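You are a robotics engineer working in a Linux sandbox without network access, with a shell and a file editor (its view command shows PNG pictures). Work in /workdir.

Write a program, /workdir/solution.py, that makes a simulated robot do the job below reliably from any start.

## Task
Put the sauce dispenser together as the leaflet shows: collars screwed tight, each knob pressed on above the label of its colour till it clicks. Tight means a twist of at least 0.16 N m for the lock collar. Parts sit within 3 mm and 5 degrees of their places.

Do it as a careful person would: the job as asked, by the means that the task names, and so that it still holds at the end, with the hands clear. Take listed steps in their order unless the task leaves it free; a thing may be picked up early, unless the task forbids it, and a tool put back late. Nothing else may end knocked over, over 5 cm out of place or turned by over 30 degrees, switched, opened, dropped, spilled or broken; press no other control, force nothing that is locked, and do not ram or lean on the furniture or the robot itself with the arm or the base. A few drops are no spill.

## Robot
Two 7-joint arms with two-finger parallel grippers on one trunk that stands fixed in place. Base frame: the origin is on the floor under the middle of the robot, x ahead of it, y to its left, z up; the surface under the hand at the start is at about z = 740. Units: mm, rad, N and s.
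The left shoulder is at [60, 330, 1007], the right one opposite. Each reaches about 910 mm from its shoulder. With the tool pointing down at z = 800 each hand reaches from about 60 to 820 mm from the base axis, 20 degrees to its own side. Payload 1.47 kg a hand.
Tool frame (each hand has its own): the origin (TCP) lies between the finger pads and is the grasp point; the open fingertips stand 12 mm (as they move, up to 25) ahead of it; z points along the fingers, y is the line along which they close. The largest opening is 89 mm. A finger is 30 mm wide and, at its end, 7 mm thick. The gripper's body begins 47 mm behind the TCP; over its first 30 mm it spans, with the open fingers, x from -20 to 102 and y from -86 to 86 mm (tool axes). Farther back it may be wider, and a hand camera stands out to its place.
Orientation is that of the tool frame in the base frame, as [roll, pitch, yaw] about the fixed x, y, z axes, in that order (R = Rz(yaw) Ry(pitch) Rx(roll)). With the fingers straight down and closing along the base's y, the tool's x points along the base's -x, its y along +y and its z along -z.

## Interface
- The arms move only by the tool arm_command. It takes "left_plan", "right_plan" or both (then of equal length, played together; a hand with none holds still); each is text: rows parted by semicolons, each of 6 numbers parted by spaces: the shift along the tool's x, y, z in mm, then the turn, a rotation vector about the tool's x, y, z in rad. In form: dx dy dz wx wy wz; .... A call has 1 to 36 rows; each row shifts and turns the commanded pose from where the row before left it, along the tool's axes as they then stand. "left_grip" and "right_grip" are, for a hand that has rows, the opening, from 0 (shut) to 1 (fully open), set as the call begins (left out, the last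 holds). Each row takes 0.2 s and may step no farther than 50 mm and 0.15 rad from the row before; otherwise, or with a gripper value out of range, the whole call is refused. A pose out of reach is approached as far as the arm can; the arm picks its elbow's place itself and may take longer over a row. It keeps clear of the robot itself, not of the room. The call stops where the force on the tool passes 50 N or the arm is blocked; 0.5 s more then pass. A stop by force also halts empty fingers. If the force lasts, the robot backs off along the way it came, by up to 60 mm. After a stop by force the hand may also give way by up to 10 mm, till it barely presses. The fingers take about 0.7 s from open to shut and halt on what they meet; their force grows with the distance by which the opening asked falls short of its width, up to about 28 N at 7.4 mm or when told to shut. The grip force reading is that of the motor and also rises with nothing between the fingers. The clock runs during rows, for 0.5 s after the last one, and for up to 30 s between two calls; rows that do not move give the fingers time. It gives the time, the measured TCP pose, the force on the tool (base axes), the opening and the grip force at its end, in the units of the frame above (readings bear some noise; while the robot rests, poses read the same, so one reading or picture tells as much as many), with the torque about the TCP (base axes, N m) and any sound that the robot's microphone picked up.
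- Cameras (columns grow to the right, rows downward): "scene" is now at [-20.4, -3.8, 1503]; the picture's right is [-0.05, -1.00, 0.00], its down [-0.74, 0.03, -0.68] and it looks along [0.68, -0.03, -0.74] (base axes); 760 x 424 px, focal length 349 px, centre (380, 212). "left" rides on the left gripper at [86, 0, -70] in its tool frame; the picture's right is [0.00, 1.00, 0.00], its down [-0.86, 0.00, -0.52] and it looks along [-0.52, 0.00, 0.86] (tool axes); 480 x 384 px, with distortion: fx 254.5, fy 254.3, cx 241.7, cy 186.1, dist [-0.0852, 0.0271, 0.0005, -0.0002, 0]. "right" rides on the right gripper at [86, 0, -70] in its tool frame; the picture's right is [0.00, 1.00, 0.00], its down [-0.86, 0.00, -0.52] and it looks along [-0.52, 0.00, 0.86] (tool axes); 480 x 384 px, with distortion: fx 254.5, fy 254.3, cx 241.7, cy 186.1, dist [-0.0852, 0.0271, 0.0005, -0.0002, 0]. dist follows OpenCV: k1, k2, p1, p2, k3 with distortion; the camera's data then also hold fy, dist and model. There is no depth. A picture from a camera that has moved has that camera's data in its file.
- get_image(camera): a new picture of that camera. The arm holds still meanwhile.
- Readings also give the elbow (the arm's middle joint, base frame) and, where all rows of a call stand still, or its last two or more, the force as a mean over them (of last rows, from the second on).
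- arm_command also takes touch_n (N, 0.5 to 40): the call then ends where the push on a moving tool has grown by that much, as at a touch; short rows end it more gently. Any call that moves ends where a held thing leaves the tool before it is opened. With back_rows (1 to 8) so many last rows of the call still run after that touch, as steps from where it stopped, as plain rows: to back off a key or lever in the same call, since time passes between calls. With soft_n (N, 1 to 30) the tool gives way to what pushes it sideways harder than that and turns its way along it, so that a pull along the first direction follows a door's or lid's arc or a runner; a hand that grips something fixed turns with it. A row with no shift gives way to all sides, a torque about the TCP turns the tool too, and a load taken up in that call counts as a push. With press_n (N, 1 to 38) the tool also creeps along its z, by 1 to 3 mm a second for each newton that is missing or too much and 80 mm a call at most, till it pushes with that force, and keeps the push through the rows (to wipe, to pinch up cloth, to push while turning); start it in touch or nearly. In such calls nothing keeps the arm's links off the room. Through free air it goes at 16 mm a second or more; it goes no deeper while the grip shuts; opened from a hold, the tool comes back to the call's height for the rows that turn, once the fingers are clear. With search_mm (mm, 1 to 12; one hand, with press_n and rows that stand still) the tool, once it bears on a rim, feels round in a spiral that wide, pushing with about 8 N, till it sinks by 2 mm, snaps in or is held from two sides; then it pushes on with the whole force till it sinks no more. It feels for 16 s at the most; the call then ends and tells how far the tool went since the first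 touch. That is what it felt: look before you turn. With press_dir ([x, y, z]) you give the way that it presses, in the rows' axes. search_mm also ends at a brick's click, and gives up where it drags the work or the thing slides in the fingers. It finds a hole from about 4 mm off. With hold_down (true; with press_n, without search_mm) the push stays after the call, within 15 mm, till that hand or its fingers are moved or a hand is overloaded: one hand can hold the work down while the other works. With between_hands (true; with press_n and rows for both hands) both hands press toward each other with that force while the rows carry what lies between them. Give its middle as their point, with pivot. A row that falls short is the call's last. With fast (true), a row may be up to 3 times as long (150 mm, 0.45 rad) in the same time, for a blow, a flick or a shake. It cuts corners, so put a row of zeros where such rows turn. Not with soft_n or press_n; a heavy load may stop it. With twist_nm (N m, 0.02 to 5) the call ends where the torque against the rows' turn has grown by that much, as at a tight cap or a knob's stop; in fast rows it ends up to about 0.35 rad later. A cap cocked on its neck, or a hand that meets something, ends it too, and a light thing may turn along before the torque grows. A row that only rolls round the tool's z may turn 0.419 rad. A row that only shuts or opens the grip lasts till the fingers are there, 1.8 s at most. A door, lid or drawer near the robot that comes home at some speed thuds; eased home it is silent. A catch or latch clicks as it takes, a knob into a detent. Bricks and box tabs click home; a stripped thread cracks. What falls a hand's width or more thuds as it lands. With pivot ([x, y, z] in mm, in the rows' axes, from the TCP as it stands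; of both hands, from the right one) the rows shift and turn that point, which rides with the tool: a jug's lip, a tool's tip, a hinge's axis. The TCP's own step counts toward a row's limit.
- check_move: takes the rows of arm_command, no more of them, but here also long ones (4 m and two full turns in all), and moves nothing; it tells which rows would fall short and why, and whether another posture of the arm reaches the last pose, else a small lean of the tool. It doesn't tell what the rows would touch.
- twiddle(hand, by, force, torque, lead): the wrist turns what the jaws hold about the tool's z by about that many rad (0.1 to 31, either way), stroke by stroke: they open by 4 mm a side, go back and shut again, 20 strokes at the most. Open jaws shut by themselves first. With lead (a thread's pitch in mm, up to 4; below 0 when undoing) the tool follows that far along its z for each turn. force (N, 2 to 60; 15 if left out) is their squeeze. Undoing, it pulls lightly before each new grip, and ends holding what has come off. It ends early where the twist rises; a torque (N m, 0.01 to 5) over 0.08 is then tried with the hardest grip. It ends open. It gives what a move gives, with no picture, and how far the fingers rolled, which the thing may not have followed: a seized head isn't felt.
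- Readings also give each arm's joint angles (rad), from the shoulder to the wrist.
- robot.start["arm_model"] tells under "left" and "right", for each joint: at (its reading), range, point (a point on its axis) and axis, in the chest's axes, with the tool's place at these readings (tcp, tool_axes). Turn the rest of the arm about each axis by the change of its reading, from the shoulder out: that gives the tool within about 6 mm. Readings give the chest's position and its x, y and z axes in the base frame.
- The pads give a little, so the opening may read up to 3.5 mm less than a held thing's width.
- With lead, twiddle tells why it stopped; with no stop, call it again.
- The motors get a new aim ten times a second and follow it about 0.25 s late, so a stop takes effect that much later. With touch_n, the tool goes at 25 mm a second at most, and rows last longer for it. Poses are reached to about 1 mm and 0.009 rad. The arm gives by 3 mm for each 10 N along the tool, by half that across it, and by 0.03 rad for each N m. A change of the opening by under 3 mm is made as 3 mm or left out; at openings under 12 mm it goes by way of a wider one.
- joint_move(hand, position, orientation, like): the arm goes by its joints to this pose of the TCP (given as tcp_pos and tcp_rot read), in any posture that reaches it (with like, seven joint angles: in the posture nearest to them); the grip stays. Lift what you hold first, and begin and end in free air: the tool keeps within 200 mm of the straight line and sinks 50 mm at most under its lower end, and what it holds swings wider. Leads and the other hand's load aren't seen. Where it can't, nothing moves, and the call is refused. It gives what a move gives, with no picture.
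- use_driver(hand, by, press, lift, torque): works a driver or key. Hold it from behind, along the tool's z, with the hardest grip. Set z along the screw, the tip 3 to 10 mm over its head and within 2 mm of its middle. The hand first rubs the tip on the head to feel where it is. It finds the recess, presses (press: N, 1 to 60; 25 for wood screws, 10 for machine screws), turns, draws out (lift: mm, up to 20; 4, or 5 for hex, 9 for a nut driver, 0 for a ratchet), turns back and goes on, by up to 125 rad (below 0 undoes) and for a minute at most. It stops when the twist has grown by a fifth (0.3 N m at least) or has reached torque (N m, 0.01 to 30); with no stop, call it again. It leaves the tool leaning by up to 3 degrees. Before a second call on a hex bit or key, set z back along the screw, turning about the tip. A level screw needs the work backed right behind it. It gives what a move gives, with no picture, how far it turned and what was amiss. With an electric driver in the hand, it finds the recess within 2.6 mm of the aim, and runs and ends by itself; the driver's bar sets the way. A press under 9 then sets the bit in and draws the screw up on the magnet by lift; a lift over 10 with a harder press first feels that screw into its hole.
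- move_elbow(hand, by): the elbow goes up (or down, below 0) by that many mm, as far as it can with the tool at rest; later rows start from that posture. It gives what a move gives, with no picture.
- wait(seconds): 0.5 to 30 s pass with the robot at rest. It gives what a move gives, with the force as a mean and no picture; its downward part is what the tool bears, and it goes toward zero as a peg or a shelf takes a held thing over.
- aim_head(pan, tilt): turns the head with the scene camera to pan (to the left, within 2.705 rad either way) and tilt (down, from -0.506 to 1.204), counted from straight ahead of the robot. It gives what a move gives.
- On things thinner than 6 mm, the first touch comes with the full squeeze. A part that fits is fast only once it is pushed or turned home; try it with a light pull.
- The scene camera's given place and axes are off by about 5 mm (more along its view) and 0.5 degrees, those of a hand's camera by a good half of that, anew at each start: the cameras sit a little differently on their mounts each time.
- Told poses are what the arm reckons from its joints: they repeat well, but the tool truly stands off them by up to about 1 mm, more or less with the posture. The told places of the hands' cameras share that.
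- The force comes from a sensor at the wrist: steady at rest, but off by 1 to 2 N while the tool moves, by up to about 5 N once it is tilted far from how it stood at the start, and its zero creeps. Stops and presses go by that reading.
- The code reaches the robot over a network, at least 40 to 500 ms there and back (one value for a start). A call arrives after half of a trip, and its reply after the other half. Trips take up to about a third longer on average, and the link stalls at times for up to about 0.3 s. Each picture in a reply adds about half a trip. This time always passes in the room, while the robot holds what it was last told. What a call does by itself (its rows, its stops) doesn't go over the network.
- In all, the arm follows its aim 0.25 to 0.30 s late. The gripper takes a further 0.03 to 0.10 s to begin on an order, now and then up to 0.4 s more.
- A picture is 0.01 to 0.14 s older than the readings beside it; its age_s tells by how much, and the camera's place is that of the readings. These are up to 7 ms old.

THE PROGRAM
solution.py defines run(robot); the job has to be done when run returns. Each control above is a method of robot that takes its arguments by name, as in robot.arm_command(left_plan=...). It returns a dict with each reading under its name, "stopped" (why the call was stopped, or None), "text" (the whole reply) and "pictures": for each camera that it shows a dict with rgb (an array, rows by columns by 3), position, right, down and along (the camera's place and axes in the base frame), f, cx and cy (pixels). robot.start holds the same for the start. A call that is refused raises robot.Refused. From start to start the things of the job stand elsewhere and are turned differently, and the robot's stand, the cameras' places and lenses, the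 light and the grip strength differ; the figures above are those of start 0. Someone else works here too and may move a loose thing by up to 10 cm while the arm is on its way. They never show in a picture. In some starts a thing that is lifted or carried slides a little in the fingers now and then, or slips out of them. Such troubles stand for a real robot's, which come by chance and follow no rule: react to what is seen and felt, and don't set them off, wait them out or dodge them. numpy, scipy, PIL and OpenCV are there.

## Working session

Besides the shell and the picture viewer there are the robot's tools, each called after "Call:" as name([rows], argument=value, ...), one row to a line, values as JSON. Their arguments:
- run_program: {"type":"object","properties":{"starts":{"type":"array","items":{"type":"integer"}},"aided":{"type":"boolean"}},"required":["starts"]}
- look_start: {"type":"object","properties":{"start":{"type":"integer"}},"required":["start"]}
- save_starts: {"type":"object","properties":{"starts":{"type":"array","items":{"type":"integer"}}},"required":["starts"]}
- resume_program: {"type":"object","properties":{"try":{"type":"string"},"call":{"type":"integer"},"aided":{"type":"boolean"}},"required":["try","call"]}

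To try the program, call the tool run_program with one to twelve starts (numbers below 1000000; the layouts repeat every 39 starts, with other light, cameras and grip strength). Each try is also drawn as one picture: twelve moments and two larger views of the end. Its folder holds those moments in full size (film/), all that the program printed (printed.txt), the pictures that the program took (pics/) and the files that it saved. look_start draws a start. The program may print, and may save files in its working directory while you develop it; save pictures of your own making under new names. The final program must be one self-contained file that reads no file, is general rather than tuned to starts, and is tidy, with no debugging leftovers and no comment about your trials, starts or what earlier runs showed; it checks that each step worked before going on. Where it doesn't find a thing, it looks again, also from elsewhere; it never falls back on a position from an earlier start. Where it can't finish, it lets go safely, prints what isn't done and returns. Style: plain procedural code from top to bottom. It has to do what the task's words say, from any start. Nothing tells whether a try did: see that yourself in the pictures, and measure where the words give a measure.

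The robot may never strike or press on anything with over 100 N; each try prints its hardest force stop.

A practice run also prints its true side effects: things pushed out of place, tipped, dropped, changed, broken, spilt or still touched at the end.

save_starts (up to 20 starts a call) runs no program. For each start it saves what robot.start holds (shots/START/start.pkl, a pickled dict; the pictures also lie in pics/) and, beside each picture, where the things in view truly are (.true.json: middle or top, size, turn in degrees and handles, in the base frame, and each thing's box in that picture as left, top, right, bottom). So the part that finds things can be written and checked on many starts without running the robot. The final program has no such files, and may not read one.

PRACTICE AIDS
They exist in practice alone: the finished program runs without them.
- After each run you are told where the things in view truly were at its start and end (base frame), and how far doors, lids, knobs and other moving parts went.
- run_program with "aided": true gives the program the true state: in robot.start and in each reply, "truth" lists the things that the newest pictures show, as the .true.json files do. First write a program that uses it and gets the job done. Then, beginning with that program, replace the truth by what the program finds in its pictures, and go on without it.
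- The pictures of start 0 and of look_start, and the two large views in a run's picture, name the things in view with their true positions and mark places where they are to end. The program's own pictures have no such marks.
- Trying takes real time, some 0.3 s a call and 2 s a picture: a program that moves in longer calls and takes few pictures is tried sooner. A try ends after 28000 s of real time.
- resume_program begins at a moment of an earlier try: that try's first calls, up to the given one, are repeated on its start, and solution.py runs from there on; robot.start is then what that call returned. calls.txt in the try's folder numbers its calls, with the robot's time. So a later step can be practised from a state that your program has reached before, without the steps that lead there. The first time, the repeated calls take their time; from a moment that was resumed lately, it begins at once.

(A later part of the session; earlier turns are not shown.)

```bash
cd /workdir; cat src/a_head.py src/b_geom.py src/c_models.py
```

```text
"""Assemble the two-well sauce dispenser as its leaflet shows.

Each arm builds the pump whose knob lies on its side. Parts are found and measured by matching the outlines of
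simple solid models to the hand cameras' pictures. Units are mm, rad and N; poses are 4 x 4 matrices.
"""
import cv2
import numpy as np
from scipy.spatial.transform import Rotation

SIDE = {"left": 1, "right": -1}
OTHER = {"left": "right", "right": "left"}
TABLE = 740.0
STEPS = ("lid", "barrel", "ball", "spring", "plunger", "collar", "knob")

# width: the opening that the jaws read on the part. tips: heights over its foot at which the fingertips may be.
# seat: the height of its foot over the table when it is in place. rest: that height when the hand lets go of it.
PARTS = {
    "lid": {"width": 11.9, "height": 65, "tips": (26,), "seat": 80, "rest": 80},
    "barrel": {"width": 32.8, "height": 110, "tips": (90, 93), "seat": 17, "rest": 17},
    "ball": {"width": 15.9, "height": 16, "tips": (2, 4, 5.5), "seat": 25, "rest": 129},
    "spring": {"width": 23.8, "height": 40, "tips": (22, 26), "seat": 47, "rest": 109},
    "plunger": {"width": 11.9, "height": 95, "tips": (62, 68), "seat": 87, "rest": 87},
    "collar": {"width": 43.5, "height": 17, "tips": (2, 5, 7.5), "seat": 115, "rest": 121},
    "knob": {"width": 35.6, "height": 23, "tips": (3, 6, 8), "seat": 172, "rest": 174},
}

# The narrow places that each part passes on its way down: the thing that it meets there, how high the part's foot
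# then is over that thing's foot, the play to each side, and the step by which a part that sticks there is turned.
GATES = {
    "lid": [("body", 88, 1.2, 0.006)],
    "barrel": [("lid", 12, 0.8, 0), ("lid", -51, 1.0, 0.035)],
    "ball": [("barrel", 110, 5, 0)],
    "spring": [("barrel", 110, 1.2, 0)],
    "plunger": [("barrel", 110, 0.8, 0)],
    "collar": [("plunger", 95, 1.2, 0), ("barrel", 110, 0.7, 0)],
    "knob": [("plunger", 95, 0.9, 0)],
}

# The collar's thread: how far it leads for each radian, and by how much it turns till it is tight.
THREAD_LEAD = 3.0 / (2 * np.pi)
THREAD_TURN = 4 * np.pi

# The ways in which a part may rest: how far it is tipped, and how high its foot then is over the floor.
UPRIGHT = (0.0, 0.0)
ON_SIDE = {"barrel": (1.524, 16.8), "spring": (np.pi / 2, 12), "plunger": (1.657, 13.8),
           "collar": (np.pi / 2, 22.1), "knob": (1.7, 17.7)}
UPSIDE_DOWN = {"collar": (np.pi, 17), "knob": (np.pi, 22)}
# How far a part that leans on something may be tipped, and how it is turned about its own axis.
LEANS = {"lid": [(tilt, spin) for tilt in (0.35, 0.6, 0.85, 1.1) for spin in (0, np.pi / 2)],
         "barrel": [(tilt, 0) for tilt in (0.55, 0.8, 1.05, 1.3, 1.85, 2.1)],
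         "plunger": [(tilt, 0) for tilt in (0.55, 0.8, 1.05, 1.3, 1.9, 2.15, 2.4)]}
# Where along its axis a fallen part may be gripped.
FALLEN_GRIPS = {"barrel": (55, 44, 98, 22), "spring": (22, 28), "plunger": (48, 62, 34, 78),
                "collar": (8.5,), "knob": (9.5,)}

# What is known at the moment. A thing's key is (hand, kind), with "" as the hand of the dispenser's body.
#   robot, reading, heard: the robot, its last reply and the sounds of the present step
#   mount, colour, well: for each hand, its camera's place, its pump's colour and its well's x on the body
#   things, held, clutter: the poses of what rests, of what each hand holds, and a map of what is not part of the job
#   done, turned, left_over_well: the finished steps, the collar's turn, and whether a part was let go over its well
#   overhead, sought, failed_grips: the last view into each well, and the places and grips that did not work for a part
JOB = {}


class Trouble(Exception):
    """A step did not go as planned."""


# ---------------------------------------------------------------- geometry

def frame(position, yaw=0.0):
    pose = np.eye(4)
    pose[:3, :3] = Rotation.from_euler("z", yaw).as_matrix()
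    pose[:3, 3] = position
    return pose


def motion(step):
    """The pose of a shift (first three numbers) and a rotation vector (last three)."""
    pose = np.eye(4)
    pose[:3, :3] = Rotation.from_rotvec(step[3:]).as_matrix()
    pose[:3, 3] = step[:3]
    return pose


def step_between(a, b):
    change = np.linalg.inv(a) @ b
    return np.r_[change[:3, 3], Rotation.from_matrix(change[:3, :3]).as_rotvec()]


def place(pose, points):
    return np.asarray(points, float) @ pose[:3, :3].T + pose[:3, 3]


def unit(vectors):
    return vectors / (np.linalg.norm(vectors, axis=-1, keepdims=True) + 1e-9)


def level_distance(a, b):
    """How far points lie apart as seen from above."""
    return np.linalg.norm(np.asarray(a)[..., :2] - np.asarray(b)[..., :2], axis=-1)


def apart(a, b):
    """How far two poses lie apart as seen from above."""
    return level_distance(a[:3, 3], b[:3, 3])


def yaw_of(pose):
    return np.arctan2(pose[1, 0], pose[0, 0])


def tilt_of(pose):
    return np.arccos(np.clip(pose[2, 2], -1, 1))


def is_standing(pose):
    return tilt_of(pose) < 0.12


def is_lying(pose):
    return abs(pose[2, 2]) < 0.5


def raised(pose, by):
    return frame((0, 0, by)) @ pose


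def at_height(pose, z):
    return raised(pose, z - pose[2, 3])


def wrap(angle, period=2 * np.pi):
    return (angle + period / 2) % period - period / 2


def distance_to(solids, points):
    """Signed distance to the nearest of some cylinders (r, z0, z1) and boxes (x0, x1, y0, y1, z0, z1)."""
    x, y, z = np.moveaxis(points, -1, 0)
    nearest = np.full(x.shape, 1e3)
    for solid in solids:
        if len(solid) == 3:
            gaps = [np.hypot(x, y) - solid[0]]
        else:
            gaps = [np.maximum(solid[0] - x, x - solid[1]), np.maximum(solid[2] - y, y - solid[3])]
        gaps = np.array(gaps + [np.maximum(solid[-2] - z, z - solid[-1])])
        outside = np.sqrt((np.maximum(gaps, 0) ** 2).sum(0))
        nearest = np.minimum(nearest, outside + np.minimum(gaps.max(0), 0))
    return nearest


def box_points(box, spacing=1e3):
    """Points all over a box; with no spacing, its corners."""
    axes = [np.linspace(a, b, 1 + int(np.ceil(abs(b - a) / spacing))) for a, b in np.reshape(box, (3, 2))]
    return np.stack(np.meshgrid(*axes), -1).reshape(-1, 3)


# ---------------------------------------------------------------- models
# An edge is a list of rows: point, tangent, thickness. With a thickness it is the middle line of a round rod of
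# that radius, and shows as the two sides of the rod. Every part has its origin under its foot and z up.

def ring(radius, z, thickness=0.0, spacing=1.5):
    a = np.linspace(0, 2 * np.pi, max(16, int(2 * np.pi * radius / spacing)), endpoint=False)
    flat = np.zeros_like(a)
    return np.c_[radius * np.cos(a), radius * np.sin(a), flat + z, -np.sin(a), np.cos(a), flat, flat + thickness]


def line(a, b, thickness=0.0, spacing=2.0):
    a, b = np.array(a, float), np.array(b, float)
    count = max(2, int(np.linalg.norm(b - a) / spacing))
    points = a + (b - a) * ((np.arange(count) + 0.5) / count)[:, None]
    return np.c_[points, np.tile(np.r_[unit(b - a), thickness], (count, 1))]


def rectangle(x0, x1, y0, y1, z, corner=1.0, thickness=0.0, spacing=2.0):
    sides = [line((x0 + corner, y, z), (x1 - corner, y, z), thickness, spacing) for y in (y0, y1)]
    ends = [line((x, y0 + corner, z), (x, y1 - corner, z), thickness, spacing) for x in (x0, x1)]
    return np.vstack(sides + ends)


def rod(radius, z0, z1, spacing=2.0):
    return line((0, 0, z0), (0, 0, z1), radius, spacing)


def model(edges, solids):
    return {"edges": np.vstack(edges), "solids": solids}


MODELS = {
    "body": model([rectangle(3.1, 118.4, -67.7, 67.7, 86.2, 12, 1.5, 4),
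                   rectangle(-118.4, -3.1, -67.7, 67.7, 86.2, 12, 1.5, 4)], [(-120, 120, -70, 70, 0, 84)]),
    "tray": model([rectangle(-109.4, 109.4, -139.4, 139.4, 8.5, 14, 0, 5)], []),
    "lid": model([rectangle(-58, 58, -70, 70, 12, 3, 0, 3), ring(17, 12),
                  rectangle(21.5, 25.5, -20, 20, 24), rectangle(-25.5, -21.5, -20, 20, 24),
                  line((0, -52, 15), (0, -52, 46), 5.8)],
                 [(-58, 58, -70, 70, 0, 12), (21.5, 25.5, -20, 20, 12, 24), (-25.5, -21.5, -20, 20, 12, 24)]),
    "barrel": model([ring(16.8, 110), ring(13.5, 110), rod(16.75, 84, 108), rod(16.75, 2, 72), ring(16.75, 0),
                     rectangle(-20.3, 20.3, -20.3, 20.3, 82, spacing=1), rectangle(-20.3, 20.3, -20.3, 20.3, 75)],
                    [(16.6, 0, 110), (-20.3, 20.3, -20.3, 20.3, 75, 82)]),
    "ball": model([ring(0, 8, 7.8)], []),
    "spring": model([ring(10.9, 38.5, 1.1), ring(10.9, 1.5, 1.1), rod(12, 2, 38)], [(10, 0, 38)]),
    "plunger": model([ring(12.75, 0), ring(12.75, 13), rod(12.75, 0, 13), rod(5.95, 14, 92), ring(4.85, 95, spacing=1)],
                     [(12.75, 0, 13), (5.9, 13, 92)]),
    "collar": model([ring(22.1, 0.3), ring(22.1, 17), rod(22.1, 0, 17), ring(6.9, 17)], [(22.1, 0.3, 17)]),
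    "knob": model([ring(17.8, 0), rod(17.8, 0, 17), ring(15.8, 17.3, 1.9)], [(17.8, 0, 17.3), (15.5, 17, 21)]),
    "spout": model([line((0, -52, 12), (0, -52, 48), 5.5), line((0, -62, 58.5), (0, -86, 58.5), 5.5),
                    line((0, -62, 58.5), (0, -86, 58.5), 3.4)], []),
    "coils": model([ring(10.9, z, 1.0) for z in np.linspace(1.5, 38.5, 9)] + [rod(12, 2, 38)], [(9, 0, 40)]),
    "mouth": model([ring(16.8, 110), ring(13.5, 110)], []),
    "stem": model([rod(5.95, 48, 92), ring(4.85, 95, spacing=1)], [(5.9, 13, 92)]),
}

# What shows only when a part lies upside down.
UNDERSIDES = {"collar": model([ring(17.2, 0.3)], []), "knob": model([ring(6.2, 0)], [])}

# What the hand has to keep clear of, where that is more than the model's solids.
HULLS = {
    "body": [(-121, 121, -71, 71, 0, 88)],
    "tray": [(-110, -105, -140, 140, 0, 9), (105, 110, -140, 140, 0, 9),
             (-110, 110, -140, -135, 0, 9), (-110, 110, 135, 140, 0, 9)],
    "lid": MODELS["lid"]["solids"] + [(-6, 6, -98, -46, 0, 65)],
    "barrel": [(17, 0, 110), (-20, 20, -20, 20, 0, 82)],
    "ball": [(8, 0, 16)],
    "spring": [(12, 0, 40)],
    "knob": [(18, 0, 23)],
}
TRAY_FLOOR = 4.0
# The holder rings on a tray: how far inward and how far ahead of its middle, radius and height.
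HOLDERS = {"barrel": (71, 90, 21, 26), "plunger": (71, 15, 17, 14), "ball": (30, -105, 8, 8)}


def fingertip(width):
    """How far the fingertips stand ahead of the TCP at an opening."""
    return np.sqrt(55 ** 2 - (width / 2 - 9) ** 2) - 30.04


def hand_boxes(width):
    """The gripper as boxes in the tool frame: first the fingers, then links, body, camera and wrist."""
    half, tip = width / 2, fingertip(width)
    elbow_y, elbow_z = np.interp(width, (0, 26, 53, 89), (52, 66, 76, 89)), tip - 59 - 0.15 * width
    finger = [(-16, 16, half, half + 7, tip - 43, tip), (-8, 8, half + 7, half + 13, tip - 45, tip - 10)]
    links = [(-15, 15, half + 6, half + 24, tip - 65, tip - 36), (-9, 9, half + 20, elbow_y, -75, elbow_z + 6)]
    mirrored = [(x0, x1, -y1, -y0, z0, z1) for x0, x1, y0, y1, z0, z1 in finger + links]
    rest = [(-24, 24, -55, 55, -80, -47), (-40, 40, -52, 52, -170, -80), (40, 113, -18, 18, -105, -62),
            (-65, 65, -65, 65, -310, -170)]
    return finger + mirrored[:2] + links + mirrored[2:] + rest


def hand_points(width):
    boxes = hand_boxes(width)
    return np.vstack([box_points(box, spacing) for box, spacing in zip(boxes, [7] * 4 + [15] * 7 + [35])])


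FINGER_EDGES = [((14.3, 2.5, -0.6), (14.3, 6.0, -0.6)), ((11, 0.2, -2.2), (-11, 0.2, -2.2)),
                ((-14.2, 0.2, -5), (-14.2, 0.2, -34)), ((16.1, 7.1, -3), (16.1, 7.1, -9)),
                ((8.1, 14.1, -14), (8.1, 14.1, -29)), ((-15.2, 3.5, -41), (-15.2, 6, -41))]


def finger_model(width):
    edges = []
    for side in (1, -1):
        for ends in FINGER_EDGES:
            a, b = (np.array(ends) + (0, width / 2, fingertip(width))) * (1, side, 1)
            edges.append(line(a, b, spacing=1.0))
    return model(edges, [])
```

```bash
cd /workdir; cat src/d_see.py; sed -n 1,250p src/e_find.py
```

```text
# ---------------------------------------------------------------- measuring in pictures

def project(view, points):
    """Pixels of points given in the base frame."""
    local = place(view["to_camera"], points)
    depth = np.maximum(local[..., 2], 1.0)
    x, y = np.clip(local[..., 0] / depth, -3, 3), np.clip(local[..., 1] / depth, -3, 3)
    k1, k2, p1, p2, k3 = view["dist"]
    r2 = x * x + y * y
    gain = 1 + r2 * (k1 + r2 * (k2 + r2 * k3))
    u = x * gain + 2 * p1 * x * y + p2 * (r2 + 2 * x * x)
    v = y * gain + p1 * (r2 + 2 * y * y) + 2 * p2 * x * y
    return np.stack([view["f"] * u + view["cx"], view["fy"] * v + view["cy"]], -1)


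def sample(image, pixels, method=cv2.INTER_LINEAR):
    grid = pixels.astype(np.float32).reshape(len(pixels), -1, 2)
    values = cv2.remap(image, grid[..., 0], grid[..., 1], method, borderMode=cv2.BORDER_CONSTANT)
    return values.reshape(pixels.shape[:-1] + image.shape[2:])


def blurred(values, sigma):
    return cv2.GaussianBlur(values.astype(np.float32), (0, 0), sigma)


def make_view(picture, tool, width, mount):
    """A picture with its camera's place, and a mask of where the gripper does not hide the scene."""
    camera = tool @ mount
    view = {key: picture[key] for key in ("f", "fy", "cx", "cy", "dist", "rgb")}
    view.update(smooth=blurred(picture["rgb"], 0.6), tool=tool, width=width,
                eye=camera[:3, 3], to_camera=np.linalg.inv(camera))
    clear = np.zeros(picture["rgb"].shape[:2], np.uint8)
    clear[3:-18, 3:-3] = 1
    for box in hand_boxes(width)[:8]:
        pixels = project(view, place(tool, box_points(box, 15)))
        cv2.fillConvexPoly(clear, cv2.convexHull(np.round(pixels).astype(np.int32)), 0)
    view["clear"] = cv2.erode(clear, None)
    return view


def shows(view, points):
    return sample(view["clear"], project(view, points), cv2.INTER_NEAREST) > 0


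def outline(shape, pose, view, others=()):
    """The visible edges of a model: points and tangents in the base frame."""
    edges = shape["edges"]
    eye = place(np.linalg.inv(pose), view["eye"])
    across = np.cross(edges[:, 3:6], eye - edges[:, :3])
    reach = np.linalg.norm(across, axis=1, keepdims=True) + 1e-6
    sine = np.minimum(edges[:, 6:] / reach, 0.99)
    towards = np.cross(across, edges[:, 3:6]) / reach
    middle = edges[:, :3] + towards * edges[:, 6:] * sine
    offset = across / reach * edges[:, 6:] * np.sqrt(1 - sine ** 2)
    rods = edges[:, 6] > 0
    points = np.vstack([middle + offset, (middle - offset)[rods]])
    tangents = np.vstack([edges[:, 3:6], edges[rods, 3:6]])
    rays = unit(eye - points)
    keep = np.linalg.norm(np.cross(tangents, rays), axis=1) > 0.15
    along = points[:, None] + rays[:, None] * (np.arange(1, 26) ** 1.5)[:, None]
    keep &= distance_to(shape["solids"], along).min(1) > -0.3
    for other_solids, other_pose in list(others) + ([view["load"]] if "load" in view else []):
        keep &= distance_to(other_solids, place(np.linalg.inv(other_pose) @ pose, along)).min(1) > -0.3
    points, tangents = place(pose, points[keep]), tangents[keep] @ pose[:3, :3].T
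    if len(points):
        keep = shows(view, points)
        points, tangents = points[keep], tangents[keep]
    return points, tangents


def edge_matches(shape, pose, pivot, view, span, others=()):
    """For each outline point: how its pixel moves with steps of a pivot frame, and the picture's edges across it.

    The edges come as offsets in pixels and strengths from 0 to 1.
    """
    points, tangents = outline(shape, pose, view, others)
    if len(points) == 0:
        return np.zeros((0, 6)), np.zeros((0, 5)), np.zeros((0, 5))
    pixels = project(view, points)
    along = unit(project(view, points + 0.05 * tangents) - pixels)
    normal = along[:, ::-1] * (1, -1)
    slopes = np.stack([((project(view, points + 0.05 * axis) - pixels) * normal).sum(1) / 0.05
                       for axis in np.eye(3)], 1)
    jacobian = np.hstack([slopes @ pivot[:3, :3], np.cross(points - pivot[:3, 3], slopes) @ pivot[:3, :3]])
    offsets = np.arange(-span - 1.5, span + 1.6, 0.5)
    across = pixels[:, None] + normal[:, None] * offsets[:, None]
    before, here, after = (sample(view["smooth"], across + along[:, None] * d, cv2.INTER_CUBIC) for d in (-1, 0, 1))
    mean = (before + here + after) / 3
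    rise = np.linalg.norm(mean[:, 2:] - mean[:, :-2], axis=2)
    drift = np.linalg.norm(after - before, axis=2)[:, 2:-2] / 2
    low, mid, high = rise[:, :-2], rise[:, 1:-1], rise[:, 2:]
    peak = (mid > low) & (mid >= high) & (sample(view["clear"], across[:, 2:-2], cv2.INTER_NEAREST) > 0)
    strength = peak * mid ** 2 / (mid ** 2 + 6 * drift ** 2 + 7.0 ** 2)
    place_of = offsets[2:-2] + 0.25 * (high - low) / np.maximum(2 * mid - low - high, 1e-6) * peak
    best = np.argsort(-strength, 1)[:, :5]
    return jacobian, np.take_along_axis(place_of, best, 1), np.take_along_axis(strength, best, 1)


def agreement(matches, steps, blur):
    """For each pose step, the summed strength of the edges that the outline then lies on."""
    jacobian, offsets, strengths = matches
    misses = offsets - (steps @ jacobian.T)[..., None]
    return (strengths * np.exp(-0.5 * (misses / blur) ** 2)).max(-1).sum(-1)


def fit(shape, start, views, spread, span=6, others=(), pivot=None):
    """Refine a pose, which may be off by about `spread` in each of the six steps along the pivot's (or its own) axes.

    Returns the pose and the share of its visible outline that lies on edges of the pictures.
    """
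    spread = np.maximum(np.array(spread, float), 1e-5)
    random = np.random.default_rng(0)
    first = pivot = start if pivot is None else pivot
    inner = np.linalg.inv(pivot) @ start
    for search in (True, False, False):
        found = [edge_matches(shape, pivot @ inner, pivot, view, span if search else 3, others) for view in views]
        matches = jacobian, offsets, strengths = [np.vstack(part) for part in zip(*found)]
        if len(jacobian) < 12:
            return start, 0.0
        step = np.zeros(6)
        if search:
            few = [part[::1 + len(jacobian) // 300] for part in matches]
            scatter = spread
            for blur in (span / 4 + 0.5, span / 6 + 0.6, span / 10 + 0.7, 0.9):
                steps = np.vstack([step, step + scatter * random.standard_normal((250, 6))])
                merit = agreement(few, steps, blur) / len(few[0]) - 0.006 * ((steps / spread) ** 2).sum(1)
                elite = steps[np.argsort(-merit)[:12]]
                step, scatter = elite[0], np.sqrt(((elite - elite[0]) ** 2).mean(0))
        so_far = step_between(first, pivot)
        for blur in (1.0, 0.9, 0.8, 0.7, 0.6, 0.6):
            misses = offsets - (jacobian @ step)[:, None]
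            weights = strengths * np.exp(-0.5 * (misses / blur) ** 2)
            weights /= weights.sum(1, keepdims=True) + 0.3
            normal = (jacobian.T * weights.sum(1)) @ jacobian + np.diag(spread ** -2)
            pull = jacobian.T @ (weights * misses).sum(1) - (so_far + step) / spread ** 2
            step = step + np.linalg.solve(normal, pull)
        pivot = pivot @ motion(step)
    return pivot @ inner, float(agreement(matches, step, 0.8)) / len(jacobian)


# ---------------------------------------------------------------- finding things in many pictures

NOMINAL_MOUNT = motion([86, 0, -70, 0, -0.5435, 0]) @ frame((0, 0, 0), np.pi / 2)
CELL = 2.0
AREA = (330, 900, -620, 620)
BODY_AREA = (400, 860, -300, 300)
# The heights at which a part is sought by its edges and by the look of its body: when it stands, and when it lies.
LEVELS = {"lid": ([12], None), "barrel": ([111], None), "ball": (None, 8), "spring": ([39], None),
          "plunger": ([11, 95], None), "collar": ([17], None), "knob": (None, 17)}
LYING_LEVELS = {"barrel": ([18, 37], None), "spring": (None, 12), "plunger": ([10], 13),
                "collar": (None, 22), "knob": (None, 17)}


def calibrate(views):
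    """The camera's true place on the gripper, from where the fingers show in its views."""
    width = views[0]["width"]
    views = [make_view(view, np.eye(4), width, NOMINAL_MOUNT) for view in views]
    for view in views:
        view["clear"][:] = 1
    pose, quality = fit(finger_model(width), np.eye(4), views, [3, 3, 3, 0.004, 0.004, 0.004], span=20)
    return np.linalg.inv(pose) @ NOMINAL_MOUNT, quality


def grid(area, z):
    x, y = np.meshgrid(np.arange(area[0], area[1], CELL), np.arange(area[2], area[3], CELL), indexing="ij")
    return np.stack([x, y, np.full_like(x, z)], -1)


def view_weight(view, points):
    """How well a view shows points: best from straight above, not at all where they are hidden."""
    return cv2.erode(shows(view, points).astype(np.uint8), None) * unit(view["eye"] - points)[..., 2] ** 4


def level_mean(views, images, points):
    """The mean of one image for each view, laid on the points of a level."""
    weights = [view_weight(view, points) for view in views]
    total = sum(weight * sample(image, project(view, points)) for view, image, weight in zip(views, images, weights))
    return (total / (sum(weights) + 0.15)).astype(np.float32)


def level_edges(views, points):
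    """The mean edge direction, as a doubled angle, of the views laid on the points of a level."""
    edges, cover = 0j, 0.2
    for view in views:
        flat, weight = sample(view["smooth"], project(view, points)), view_weight(view, points)
        slope = cv2.Sobel(flat, -1, 0, 1, scale=0.125) + 1j * cv2.Sobel(flat, -1, 1, 0, scale=0.125)
        doubled = (slope ** 2).sum(-1)
        edges, cover = edges + weight * doubled / (np.abs(doubled) + 8.0 ** 2), cover + weight
    return edges / cover


def template(shape, pose, z):
    """The model's edges near one level as seen from above, as a filter for that level's edges."""
    edges = shape["edges"]
    points, tangents = place(pose, edges[:, :3]), edges[:, 3:6] @ pose[:3, :3].T
    keep = (np.abs(points[:, 2] - z) < 6.5) & (np.abs(tangents[:, 2]) < 0.85)
    normal = 1j * (tangents[keep, 0] + 1j * tangents[keep, 1])
    spots, aside = points[keep, 0] + 1j * points[keep, 1], edges[keep, 6] * normal / np.abs(normal)
    spots = np.r_[spots + aside, spots - aside] / CELL
    size = int(np.abs(spots).max(initial=0)) + 2
    kernel = np.zeros((2 * size + 1, 2 * size + 1), complex)
    cells = np.round(spots.real).astype(int) + size, np.round(spots.imag).astype(int) + size
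    np.add.at(kernel, cells, np.tile(normal ** 2, 2) / max(len(spots), 1))
    return kernel


def peaks(responses, area, poses, count):
    """The strongest local maxima of response maps, one map for each of some poses at the origin."""
    best, which = np.max(responses, 0), np.argmax(responses, 0)
    cells = np.argwhere((best == cv2.dilate(best, np.ones((9, 9), np.uint8))) & (best > 0.05))
    cells = cells[np.argsort(-best[tuple(cells.T)])[:count]]
    return [(frame((area[0] + CELL * i, area[2] + CELL * j, 0)) @ poses[which[i, j]], float(best[i, j]))
            for i, j in cells]


def edge_responses(shape, views, area, poses, levels):
    """How well a model matches the edges on some levels: one map for each of some poses at the origin."""
    responses = np.zeros((len(poses),) + grid(area, 0).shape[:2], np.float32)
    for z in levels:
        edges = level_edges(views, grid(area, z))
        real, imag = blurred(edges.real, 0.6), blurred(edges.imag, 0.6)
        for response, pose in zip(responses, poses):
            kernel = template(shape, pose, z)
            response += cv2.filter2D(real, -1, kernel.real, borderType=cv2.BORDER_CONSTANT)
            response += cv2.filter2D(imag, -1, kernel.imag, borderType=cv2.BORDER_CONSTANT)
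    return responses


def patch_responses(kind, views, area, poses, level, colour=None):
    """How much more a level looks like a part's body inside it than round it: one map for each of some poses."""
    cue = {"knob": lambda view: tint(view, colour), "ball": mottling, "spring": stripes}.get(kind, darkness)
    mean, responses = level_mean(views, [cue(view) for view in views], grid(area, level)), []
    for pose in poses:
        gap = distance_to(hull_of(kind)[:1], place(np.linalg.inv(pose), grid((-60, 61, -60, 61), level)))
        inside, around = gap < -1.5, (gap > 3) & (gap < 10)
        responses.append(cv2.filter2D(mean, -1, inside / inside.sum() - around / around.sum()))
    return np.array(responses)


def mottling(view):
    """How much fine detail other than straight edges there is about each pixel, as on a mirror ball."""
    light = blurred(np.log(view["rgb"].mean(-1) + 30), 0.8)
    xx, yy, xy = (cv2.Sobel(light, -1, *order) for order in ((2, 0), (0, 2), (1, 1)))
    detail = blurred(np.abs(np.abs(xx + yy) / 2 - np.hypot((xx - yy) / 2, xy)), 1.2)
    return np.log(np.maximum(detail / np.median(detail), 1)) / 4


def stripes(view):
    """How much fine detail of any kind there is about each pixel, as on a spring's coils."""
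    detail = blurred(np.abs(cv2.Laplacian(blurred(np.log(view["rgb"].mean(-1) + 30), 0.8), -1)), 1.5)
    return np.log(np.maximum(detail / np.median(detail), 1)) / 4


def darkness(view):
    light = np.log(view["smooth"].max(-1) + 10)
    return np.median(light) - light


def tint(view, colour):
    """How red or how yellow each pixel is, from 0 to about 0.7."""
    red, green, blue = np.moveaxis(view["smooth"], -1, 0)
    lead = red - green - np.abs(green - blue) if colour == "red" else green - blue - 0.7 * np.abs(red - green)
    return np.maximum(lead / (red + 25), 0)


def best_views(views, point, count=4):
    """The few views that see a point best."""
    cross = point + np.array([[0, 0, 0], [12, 0, 0], [-12, 0, 0], [0, 12, 0], [0, -12, 0]])
    merit = [shows(view, cross).mean() / np.sum((view["eye"] - point) ** 2) for view in views]
    return [views[i] for i in np.argsort(merit)[::-1][:count] if merit[i] > 0]


def find_flat(shape, views, area, foot, level):
    """The best match of a big level outline that may be turned any way: its pose and quality."""
    poses = [frame((0, 0, foot), yaw) for yaw in np.arange(0, np.pi, 0.035)]
    found = [fit(shape, pose, views, [2, 2, 0.5, 0, 0, 0.02], span=4)
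             for pose, _ in peaks(edge_responses(shape, views, area, poses, [foot + level]), area, poses, 2)]
    return best_of(found)


def spout_way(pose, views):
    """A lid's pose, or that pose turned half round, whichever shows the spout."""
    ways = [pose, pose @ frame((0, 0, 0), np.pi)]
    return max(ways, key=lambda way: fit(MODELS["spout"], way, views, [0.5, 0.5, 0.5, 0, 0, 0], span=3)[1])


def coloured_patches(image):
    """Where a white-balanced image is strongly coloured, with highlights filled in. The trays are a bluish grey."""
    plain = np.ptp(image, axis=-1) < np.where(image.argmax(-1) == 0, 0.2, 0.3) * image.max(-1)
    plain = cv2.morphologyEx(plain.astype(np.uint8), cv2.MORPH_OPEN, np.ones((7, 7)))
    _, labels, stats, _ = cv2.connectedComponentsWithStats(plain)
    return ((labels == 0) | (stats[labels, cv2.CC_STAT_AREA] < 3000)).astype(np.float32)


def find_clutter(views):
    """For each cell of the table, how far off the nearest big coloured thing is: a tub or basket, not a part."""
    white = np.median([view["smooth"][::8, ::8] for view in views], axis=(0, 1, 2))
    coloured = [coloured_patches(view["smooth"] / white) for view in views]
    disc = cv2.getStructuringElement(cv2.MORPH_ELLIPSE, (27, 27))
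    taken = 0
    for z, least in ((10, 1), (40, 2), (80, 2), (120, 2)):
        points = grid(AREA, TABLE + z)
        seen = [shows(view, points) for view in views]
        votes = sum(ok * sample(image, project(view, points)) for view, image, ok in zip(views, coloured, seen))
        solid = ((sum(seen) >= least) & (votes > 0.8 * sum(seen))).astype(np.uint8)
        taken = taken | cv2.morphologyEx(cv2.morphologyEx(solid, cv2.MORPH_CLOSE, None), cv2.MORPH_OPEN, disc)
    return CELL * cv2.distanceTransform(1 - taken, cv2.DIST_L2, 5)


def clutter_gap(points):
    cells = (points[..., 1::-1] - (AREA[2], AREA[0])) / CELL
    return sample(JOB["clutter"], np.clip(cells, 0, np.array(JOB["clutter"].shape[::-1]) - 1))


def read_labels(views, body):
    """The body's pose with its labels on its -y side, the x of each colour's well, and how plain that was."""
    tints = {colour: [tint(view, colour) for view in views] for colour in ("red", "yellow")}
    readings = []
    for turn in (0, np.pi):
        pose = body @ frame((0, 0, 0), turn)
        for red_x in (-60, 60):
            wells, seen = {"red": red_x, "yellow": -red_x}, []
            for colour, x in wells.items():
                points = place(pose, box_points((x - 36, x + 36, -69, -69, 32, 58), 4))
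                facing = [unit(view["eye"] - points) @ -pose[:3, 1] for view in views]
                weights = [shows(view, points) * np.maximum(f - 0.1, 0) for view, f in zip(views, facing)]
                total = sum(weight @ sample(image, project(view, points))
                            for view, image, weight in zip(views, tints[colour], weights))
                seen.append(total / (np.sum(weights) + 5))
            readings.append((sum(seen), pose, wells))
    readings.sort(key=lambda reading: -reading[0])
    return readings[0][1], readings[0][2], readings[0][0] - readings[1][0]


def holder_pose(hand, kind):
    inward, ahead = HOLDERS[kind][:2]
    return JOB["things"][hand, "tray"] @ frame((SIDE[hand] * inward, ahead, 0))


def station():
    """The frame midway between the trays, with x toward the leaflet behind them."""
    return frame(np.mean([JOB["things"][hand, "tray"][:3, 3] for hand in SIDE], 0))


def hull_of(kind):
    return HULLS.get(kind, MODELS[kind]["solids"])


def middle_of(kind, pose):
    return place(pose, (0, 0, PARTS[kind]["height"] / 2))


def floor_under(point):
    """The height of what a part would rest on at a point: the table, a tray or the dispenser."""
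    def over(key, size):
        return (np.abs(place(np.linalg.inv(JOB["things"][key]), point)[:2]) < size).all()

    if over(("", "body"), (120, 70)):
        return TABLE + (92 if all((hand, "lid") in JOB["done"] for hand in SIDE) else 88)
    return TABLE + TRAY_FLOOR * any(over((hand, "tray"), (107, 137)) for hand in SIDE)


def is_free(point, own):
    """Whether a part could rest here, with all other things where they are."""
    low = np.array([[point[0], point[1], floor_under(point) + 6]])
    for key, pose in JOB["things"].items():
        solids = MODELS["lid"]["solids"] if key[1] == "lid" else hull_of(key[1])
        if key != own and key[1] != "tray" and distance_to(solids, place(np.linalg.inv(pose), low))[0] < 4:
            return False
    for hand in SIDE:
        for kind in {"barrel", "plunger"} - {own[1]}:
            if level_distance(point, holder_pose(hand, kind)[:3, 3]) < HOLDERS[kind][2] + 3:
                return False
    return clutter_gap(low)[0] > 3 and place(np.linalg.inv(station()), low)[0, 0] < 160


def resting(kind, lie, floor, yaw=0.0):
    """The pose of a part that rests on a floor with its middle over the origin."""
    tilt, foot = lie
    return frame((0, 0, floor + foot), yaw) @ motion([-PARTS[kind]["height"] / 2 * np.sin(tilt), 0, 0, 0, tilt, 0])


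def rough_poses(key, lie, floor, views, area):
    """Where a part may rest on a floor in some way, by the views laid on one level or two, each with a merit."""
    kind, lying = key[1], lie != UPRIGHT
    yaws = np.arange(0, 2 * np.pi, np.pi / 24) if lying else np.arange(0, np.pi, 0.035) if kind == "lid" else [0]
    poses = [resting(kind, lie, floor, yaw) for yaw in yaws]
    edge_levels, patch_level = (LYING_LEVELS if lying else LEVELS)[kind]
```

```bash
cd /workdir; sed -n 250,460p src/e_find.py
```

```text
    edge_levels, patch_level = (LYING_LEVELS if lying else LEVELS)[kind]
    responses = []
    if edge_levels:
        responses.append(edge_responses(MODELS[kind], views, area, poses, np.add(edge_levels, floor)))
    if patch_level:
        responses.append(patch_responses(kind, views, area, poses, floor + patch_level, JOB["colour"][key[0]]))
    found = peaks(np.prod(np.maximum(responses, 0), 0) ** (1 / len(responses)), area, poses, 60)
    steps = [floor_under(middle_of(kind, pose)) - floor for pose, _ in found]
    return [(raised(pose, step), merit) for (pose, merit), step in zip(found, steps)
            if abs(step) < 5 and merit > (0.2 if patch_level else 0) and is_free(middle_of(kind, pose), key)]


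def ball_candidates(found):
    """Spouts look mottled too. So do a tray's rings and corners, which are tried only after any clear find."""
    spouts = [place(pose, (0, y, 0)) for key, pose in JOB["things"].items() if key[1] == "lid"
              for y in (-52, -64, -76, -88)]
    corners = np.vstack([place(JOB["things"][hand, "tray"], box_points((-103.5, 103.5, -133, 133, 0, 0)))
                         for hand in SIDE])
    rings = [raised(holder_pose(hand, "ball"), TRAY_FLOOR + 2) for hand in SIDE]
    ranked = []
    for pose, merit in found:
        in_ring = [seat for seat in rings if apart(seat, pose) < 11]
        if in_ring or level_distance(corners, pose[:3, 3]).min() < 5:
            ranked.append(((in_ring or [pose])[0], 0.32 + 0.2 * merit))
        elif all(level_distance(spout, pose[:3, 3]) > 11 for spout in spouts):
            ranked.append((pose, merit))
    return ranked


def fit_resting(kind, pose, views, span, askew=False):
    """Match a part that rests on a floor, or that may also rest askew on something."""
    lying = is_lying(pose)
    turn = 0.08 if lying else {"lid": 0.02, "barrel": 0.12}.get(kind, 0)
    tilt = 8 / PARTS[kind]["height"] ** 1.2 if askew else 0
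    shape = MODELS["coils" if kind == "spring" and tilt_of(pose) > 0.4 else kind]
    return fit(shape, pose, views, [2, 2, 4 if askew else 0.4, tilt, tilt, turn], span,
               pivot=frame(middle_of(kind, pose)))


def flange_turns(kind, pose):
    """A pose and, for a barrel, those with its square flange turned in the other ways."""
    return [pose @ frame((0, 0, 0), turn) for turn in np.arange(6 if kind == "barrel" else 1) * np.pi / 12]


def best_of(matches):
    return max(matches, key=lambda match: match[1], default=(None, 0.0))


def fit_askew(kind, pose, views):
    quality = 0.0
    for span in (9, 6, 4):
        pose, quality = best_of(fit_resting(kind, start, views, span, askew=True) for start in flange_turns(kind, pose))
    return pose, quality


def refined(kind, start, merit, views, fallen):
    """The best match near a rough pose, which leaves open which way round the part is, and its merit."""
    middle, lying = middle_of(kind, start), is_lying(start)
    near = best_views(views, middle)
    if kind == "ball" or not near:
        return start, merit + 0.13 if near else 0.0
    if lying:
        ways = [fit_resting(kind, way, near, 4) for way in (start, frame(middle, np.pi) @ frame(-middle) @ start)]
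    else:
        ways = [best_of(fit_resting(kind, way, near, 4) for way in flange_turns(kind, start))]
    pose, quality = best_of(ways)
    if fallen and quality > 0.2:
        askew = best_of(fit_askew(kind, way, near) for way, _ in ways)
        pose, quality = askew if askew[1] > quality + 0.08 else (pose, quality)
    if lying and kind in ("spring", "plunger"):
        # Their outlines are faint when they lie, so the look of their bodies counts too.
        quality = np.sqrt(quality * merit)
    return spout_way(pose, near) if kind == "lid" else pose, quality


def around(point, reach):
    return point[0] - reach, point[0] + reach, point[1] - reach, point[1] + reach


def mouth_is_open(hand, views):
    """Whether the whole mouth of the barrel in a hand's well shows, with nothing lying on it."""
    return fit(MODELS["mouth"], JOB["things"][hand, "barrel"], views, [1, 1, 0.4, 0.003, 0.003, 0], span=8)[1] > 0.63


def wedged(kind, mouth, views):
    """The best match of a long part that has fallen on a round opening and sticks in it aslant."""
    shape = MODELS[{"plunger": "stem", "spring": "coils"}.get(kind, kind)]
    near = best_views(views, mouth + (0, 0, PARTS[kind]["height"] / 2), 3)
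    if len(near) < 2:
        return None, 0.0
    spread = [3, 3, 4, 0.08, 0.08, 0.1 * (kind == "barrel")]
    found = [fit(shape, frame(mouth, way) @ motion([0, 0, 0, 0, tilt, 0]), near, spread, span=10)
             for tilt in (0.25, 0.5, 0.75) for way in np.arange(0, 2 * np.pi, 0.2 / tilt)]
    for count in (4, 2):
        found = [fit(shape, start, near, spread, span=10) for pose, _ in sorted(found, key=lambda m: -m[1])[:count]
                 for start in flange_turns(kind, pose)]
    pose, quality = best_of(found)
    return pose, quality * (np.linalg.norm(pose[:3, 3] - mouth) < 14)


def leaning(kind, views, area, floor):
    """Matches of a lid or a long part that touches a floor with one end and leans on something with the other."""
    shape, found = MODELS[kind], []
    for tilt, spin in LEANS[kind]:
        tipped = motion([0, 0, 0, 0, tilt, 0]) @ frame((0, 0, 0), spin)
        heights = place(tipped, shape["edges"][:, :3])[:, 2]
        poses = [frame((0, 0, floor - heights.min()), yaw) @ tipped for yaw in np.arange(0, 2 * np.pi, 0.12)]
        responses = edge_responses(shape, views, area, poses, floor + np.arange(6, np.ptp(heights), 12))
        for pose, _ in peaks(responses, area, poses, 3):
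            pivot = frame(middle_of(kind, pose))
            near = best_views(views, pivot[:3, 3])
            if len(near) > 1:
                for span in (12, 6):
                    pose, quality = best_of(fit(shape, start, near, [3, 3, 4, 0.08, 0.08, 0.05], span, pivot=pivot)
                                            for start in flange_turns(kind, pose)[::2])
                found.append((spout_way(pose, near) if kind == "lid" else pose, quality))
    return [match for match in found if match[1] > (0.35 if kind == "plunger" else 0.45) and not is_standing(match[0])]


def promise(key, match):
    """The merit of a match, lessened for each time that the part was sought there before."""
    pose, merit = match
    misses = sum(level_distance(middle_of(key[1], pose), spot) < 10 for spot in JOB["sought"][key])
    return merit * 0.6 ** misses


def candidates(key, views, area, fallen=False):
    """The likely poses of a loose part, each with its merit."""
    hand, kind = key
    floors, found = [TABLE + 2, floor_under(JOB["things"]["", "body"][:3, 3])], []
    for floor in floors if fallen else floors[:1]:
        for lie in (UPRIGHT, ON_SIDE[kind]) if fallen and kind in ON_SIDE else [UPRIGHT]:
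            rough = rough_poses(key, lie, floor, views, area)[:{"lid": 2, "ball": 60}.get(kind, 7)]
            found += [refined(kind, pose, merit, views, fallen) for pose, merit in rough]
    found = ball_candidates(found) if kind == "ball" else found
    found = [(pose, merit) for pose, merit in found if merit > 0.33 and is_free(middle_of(kind, pose), key)]
    if fallen and kind in ("barrel", "spring", "plunger"):
        mouths = [gate_pose(hand, GATES[kind][0])[:3, 3]]
        mouths += [place(holder_pose(hand, kind), (0, 0, HOLDERS[kind][3]))] if kind in HOLDERS else []
        least = 0.33 if kind == "spring" and not mouth_is_open(hand, best_views(views, mouths[0], 1)) else 0.45
        found += [match for match in (wedged(kind, mouth, views) for mouth in mouths) if match[1] > least]
    if fallen and kind in LEANS and max((promise(key, match) for match in found), default=0) < 0.5:
        for floor in (TABLE + 2, TABLE + 35, TABLE + 65) if kind == "lid" else floors:
            found += leaning(kind, views, BODY_AREA if area == AREA else area, floor)
    return found


def turned_over(kind, pose):
    return pose @ motion([0, 0, UPSIDE_DOWN[kind][1], np.pi, 0, 0])


def shows_underside(kind, pose, view):
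    """Whether a part that is taken to stand upright shows in a close view that it is upside down."""
    if kind not in UPSIDE_DOWN or tilt_of(pose) > 1:
        return False
    return fit(UNDERSIDES[kind], turned_over(kind, pose), [view], [1, 1, 0.3, 0, 0, 0], span=3)[1] > 0.4


def right_way_up(kind, pose, view, views):
    """A standing part's pose, or that pose turned over if a close view shows the part's underside."""
    if not shows_underside(kind, pose, view):
        return pose
    middle = middle_of(kind, pose)
    turned = frame(middle * (1, 1, 0)) @ resting(kind, UPSIDE_DOWN[kind], floor_under(middle))
    return refined(kind, turned, 0, views, True)[0]


def knob_colours(views):
    """Which hand's side each knob lies on."""
    where, poses = {}, [frame((0, 0, TABLE + 2))]
    for colour in ("red", "yellow"):
        found = peaks(patch_responses("knob", views, AREA, poses, TABLE + 19, colour), AREA, poses, 8)
        spots = [pose[:3, 3] for pose, merit in found
                 if merit > 0.2 and floor_under(pose[:3, 3]) < TABLE + 10 and is_free(pose[:3, 3], ("", "knob"))]
        where[colour] = spots[0][1] if spots else station()[1, 3]
    return dict(zip(SIDE, sorted(where, key=where.get, reverse=True)))


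def find_everything(views):
    """Fill in where the dispenser, the trays and the parts are. Returns whether dispenser and trays were found."""
    things, both = JOB["things"], views["left"] + views["right"]
    things.clear()
    JOB["clutter"] = find_clutter(both)
    body, quality = find_flat(MODELS["body"], both, BODY_AREA, TABLE, 88)
    if quality < 0.3:
        return False
    things["", "body"] = frame((body[0, 3], body[1, 3], TABLE), yaw_of(body))
    for hand, side in SIDE.items():
        area = AREA[:2] + tuple(sorted((body[1, 3], AREA[3] * side)))
        tray, quality = find_flat(MODELS["tray"], views[hand], area, TABLE, 9)
        if quality < 0.25:
            return False
        things[hand, "tray"] = frame((tray[0, 3], tray[1, 3], TABLE), wrap(yaw_of(tray) + np.pi / 2, np.pi) - np.pi / 2)
    JOB["colour"] = knob_colours(both)
    for kind in ("lid", "barrel", "knob", "collar", "spring", "plunger", "ball"):
        for hand, side in SIDE.items():
            area = AREA[:2] + tuple(sorted((station()[1, 3] - 20 * side, AREA[3] * side)))
            found = candidates((hand, kind), views[hand], area)
            if found:
                things[hand, kind] = best_of(found)[0]
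    return True
```

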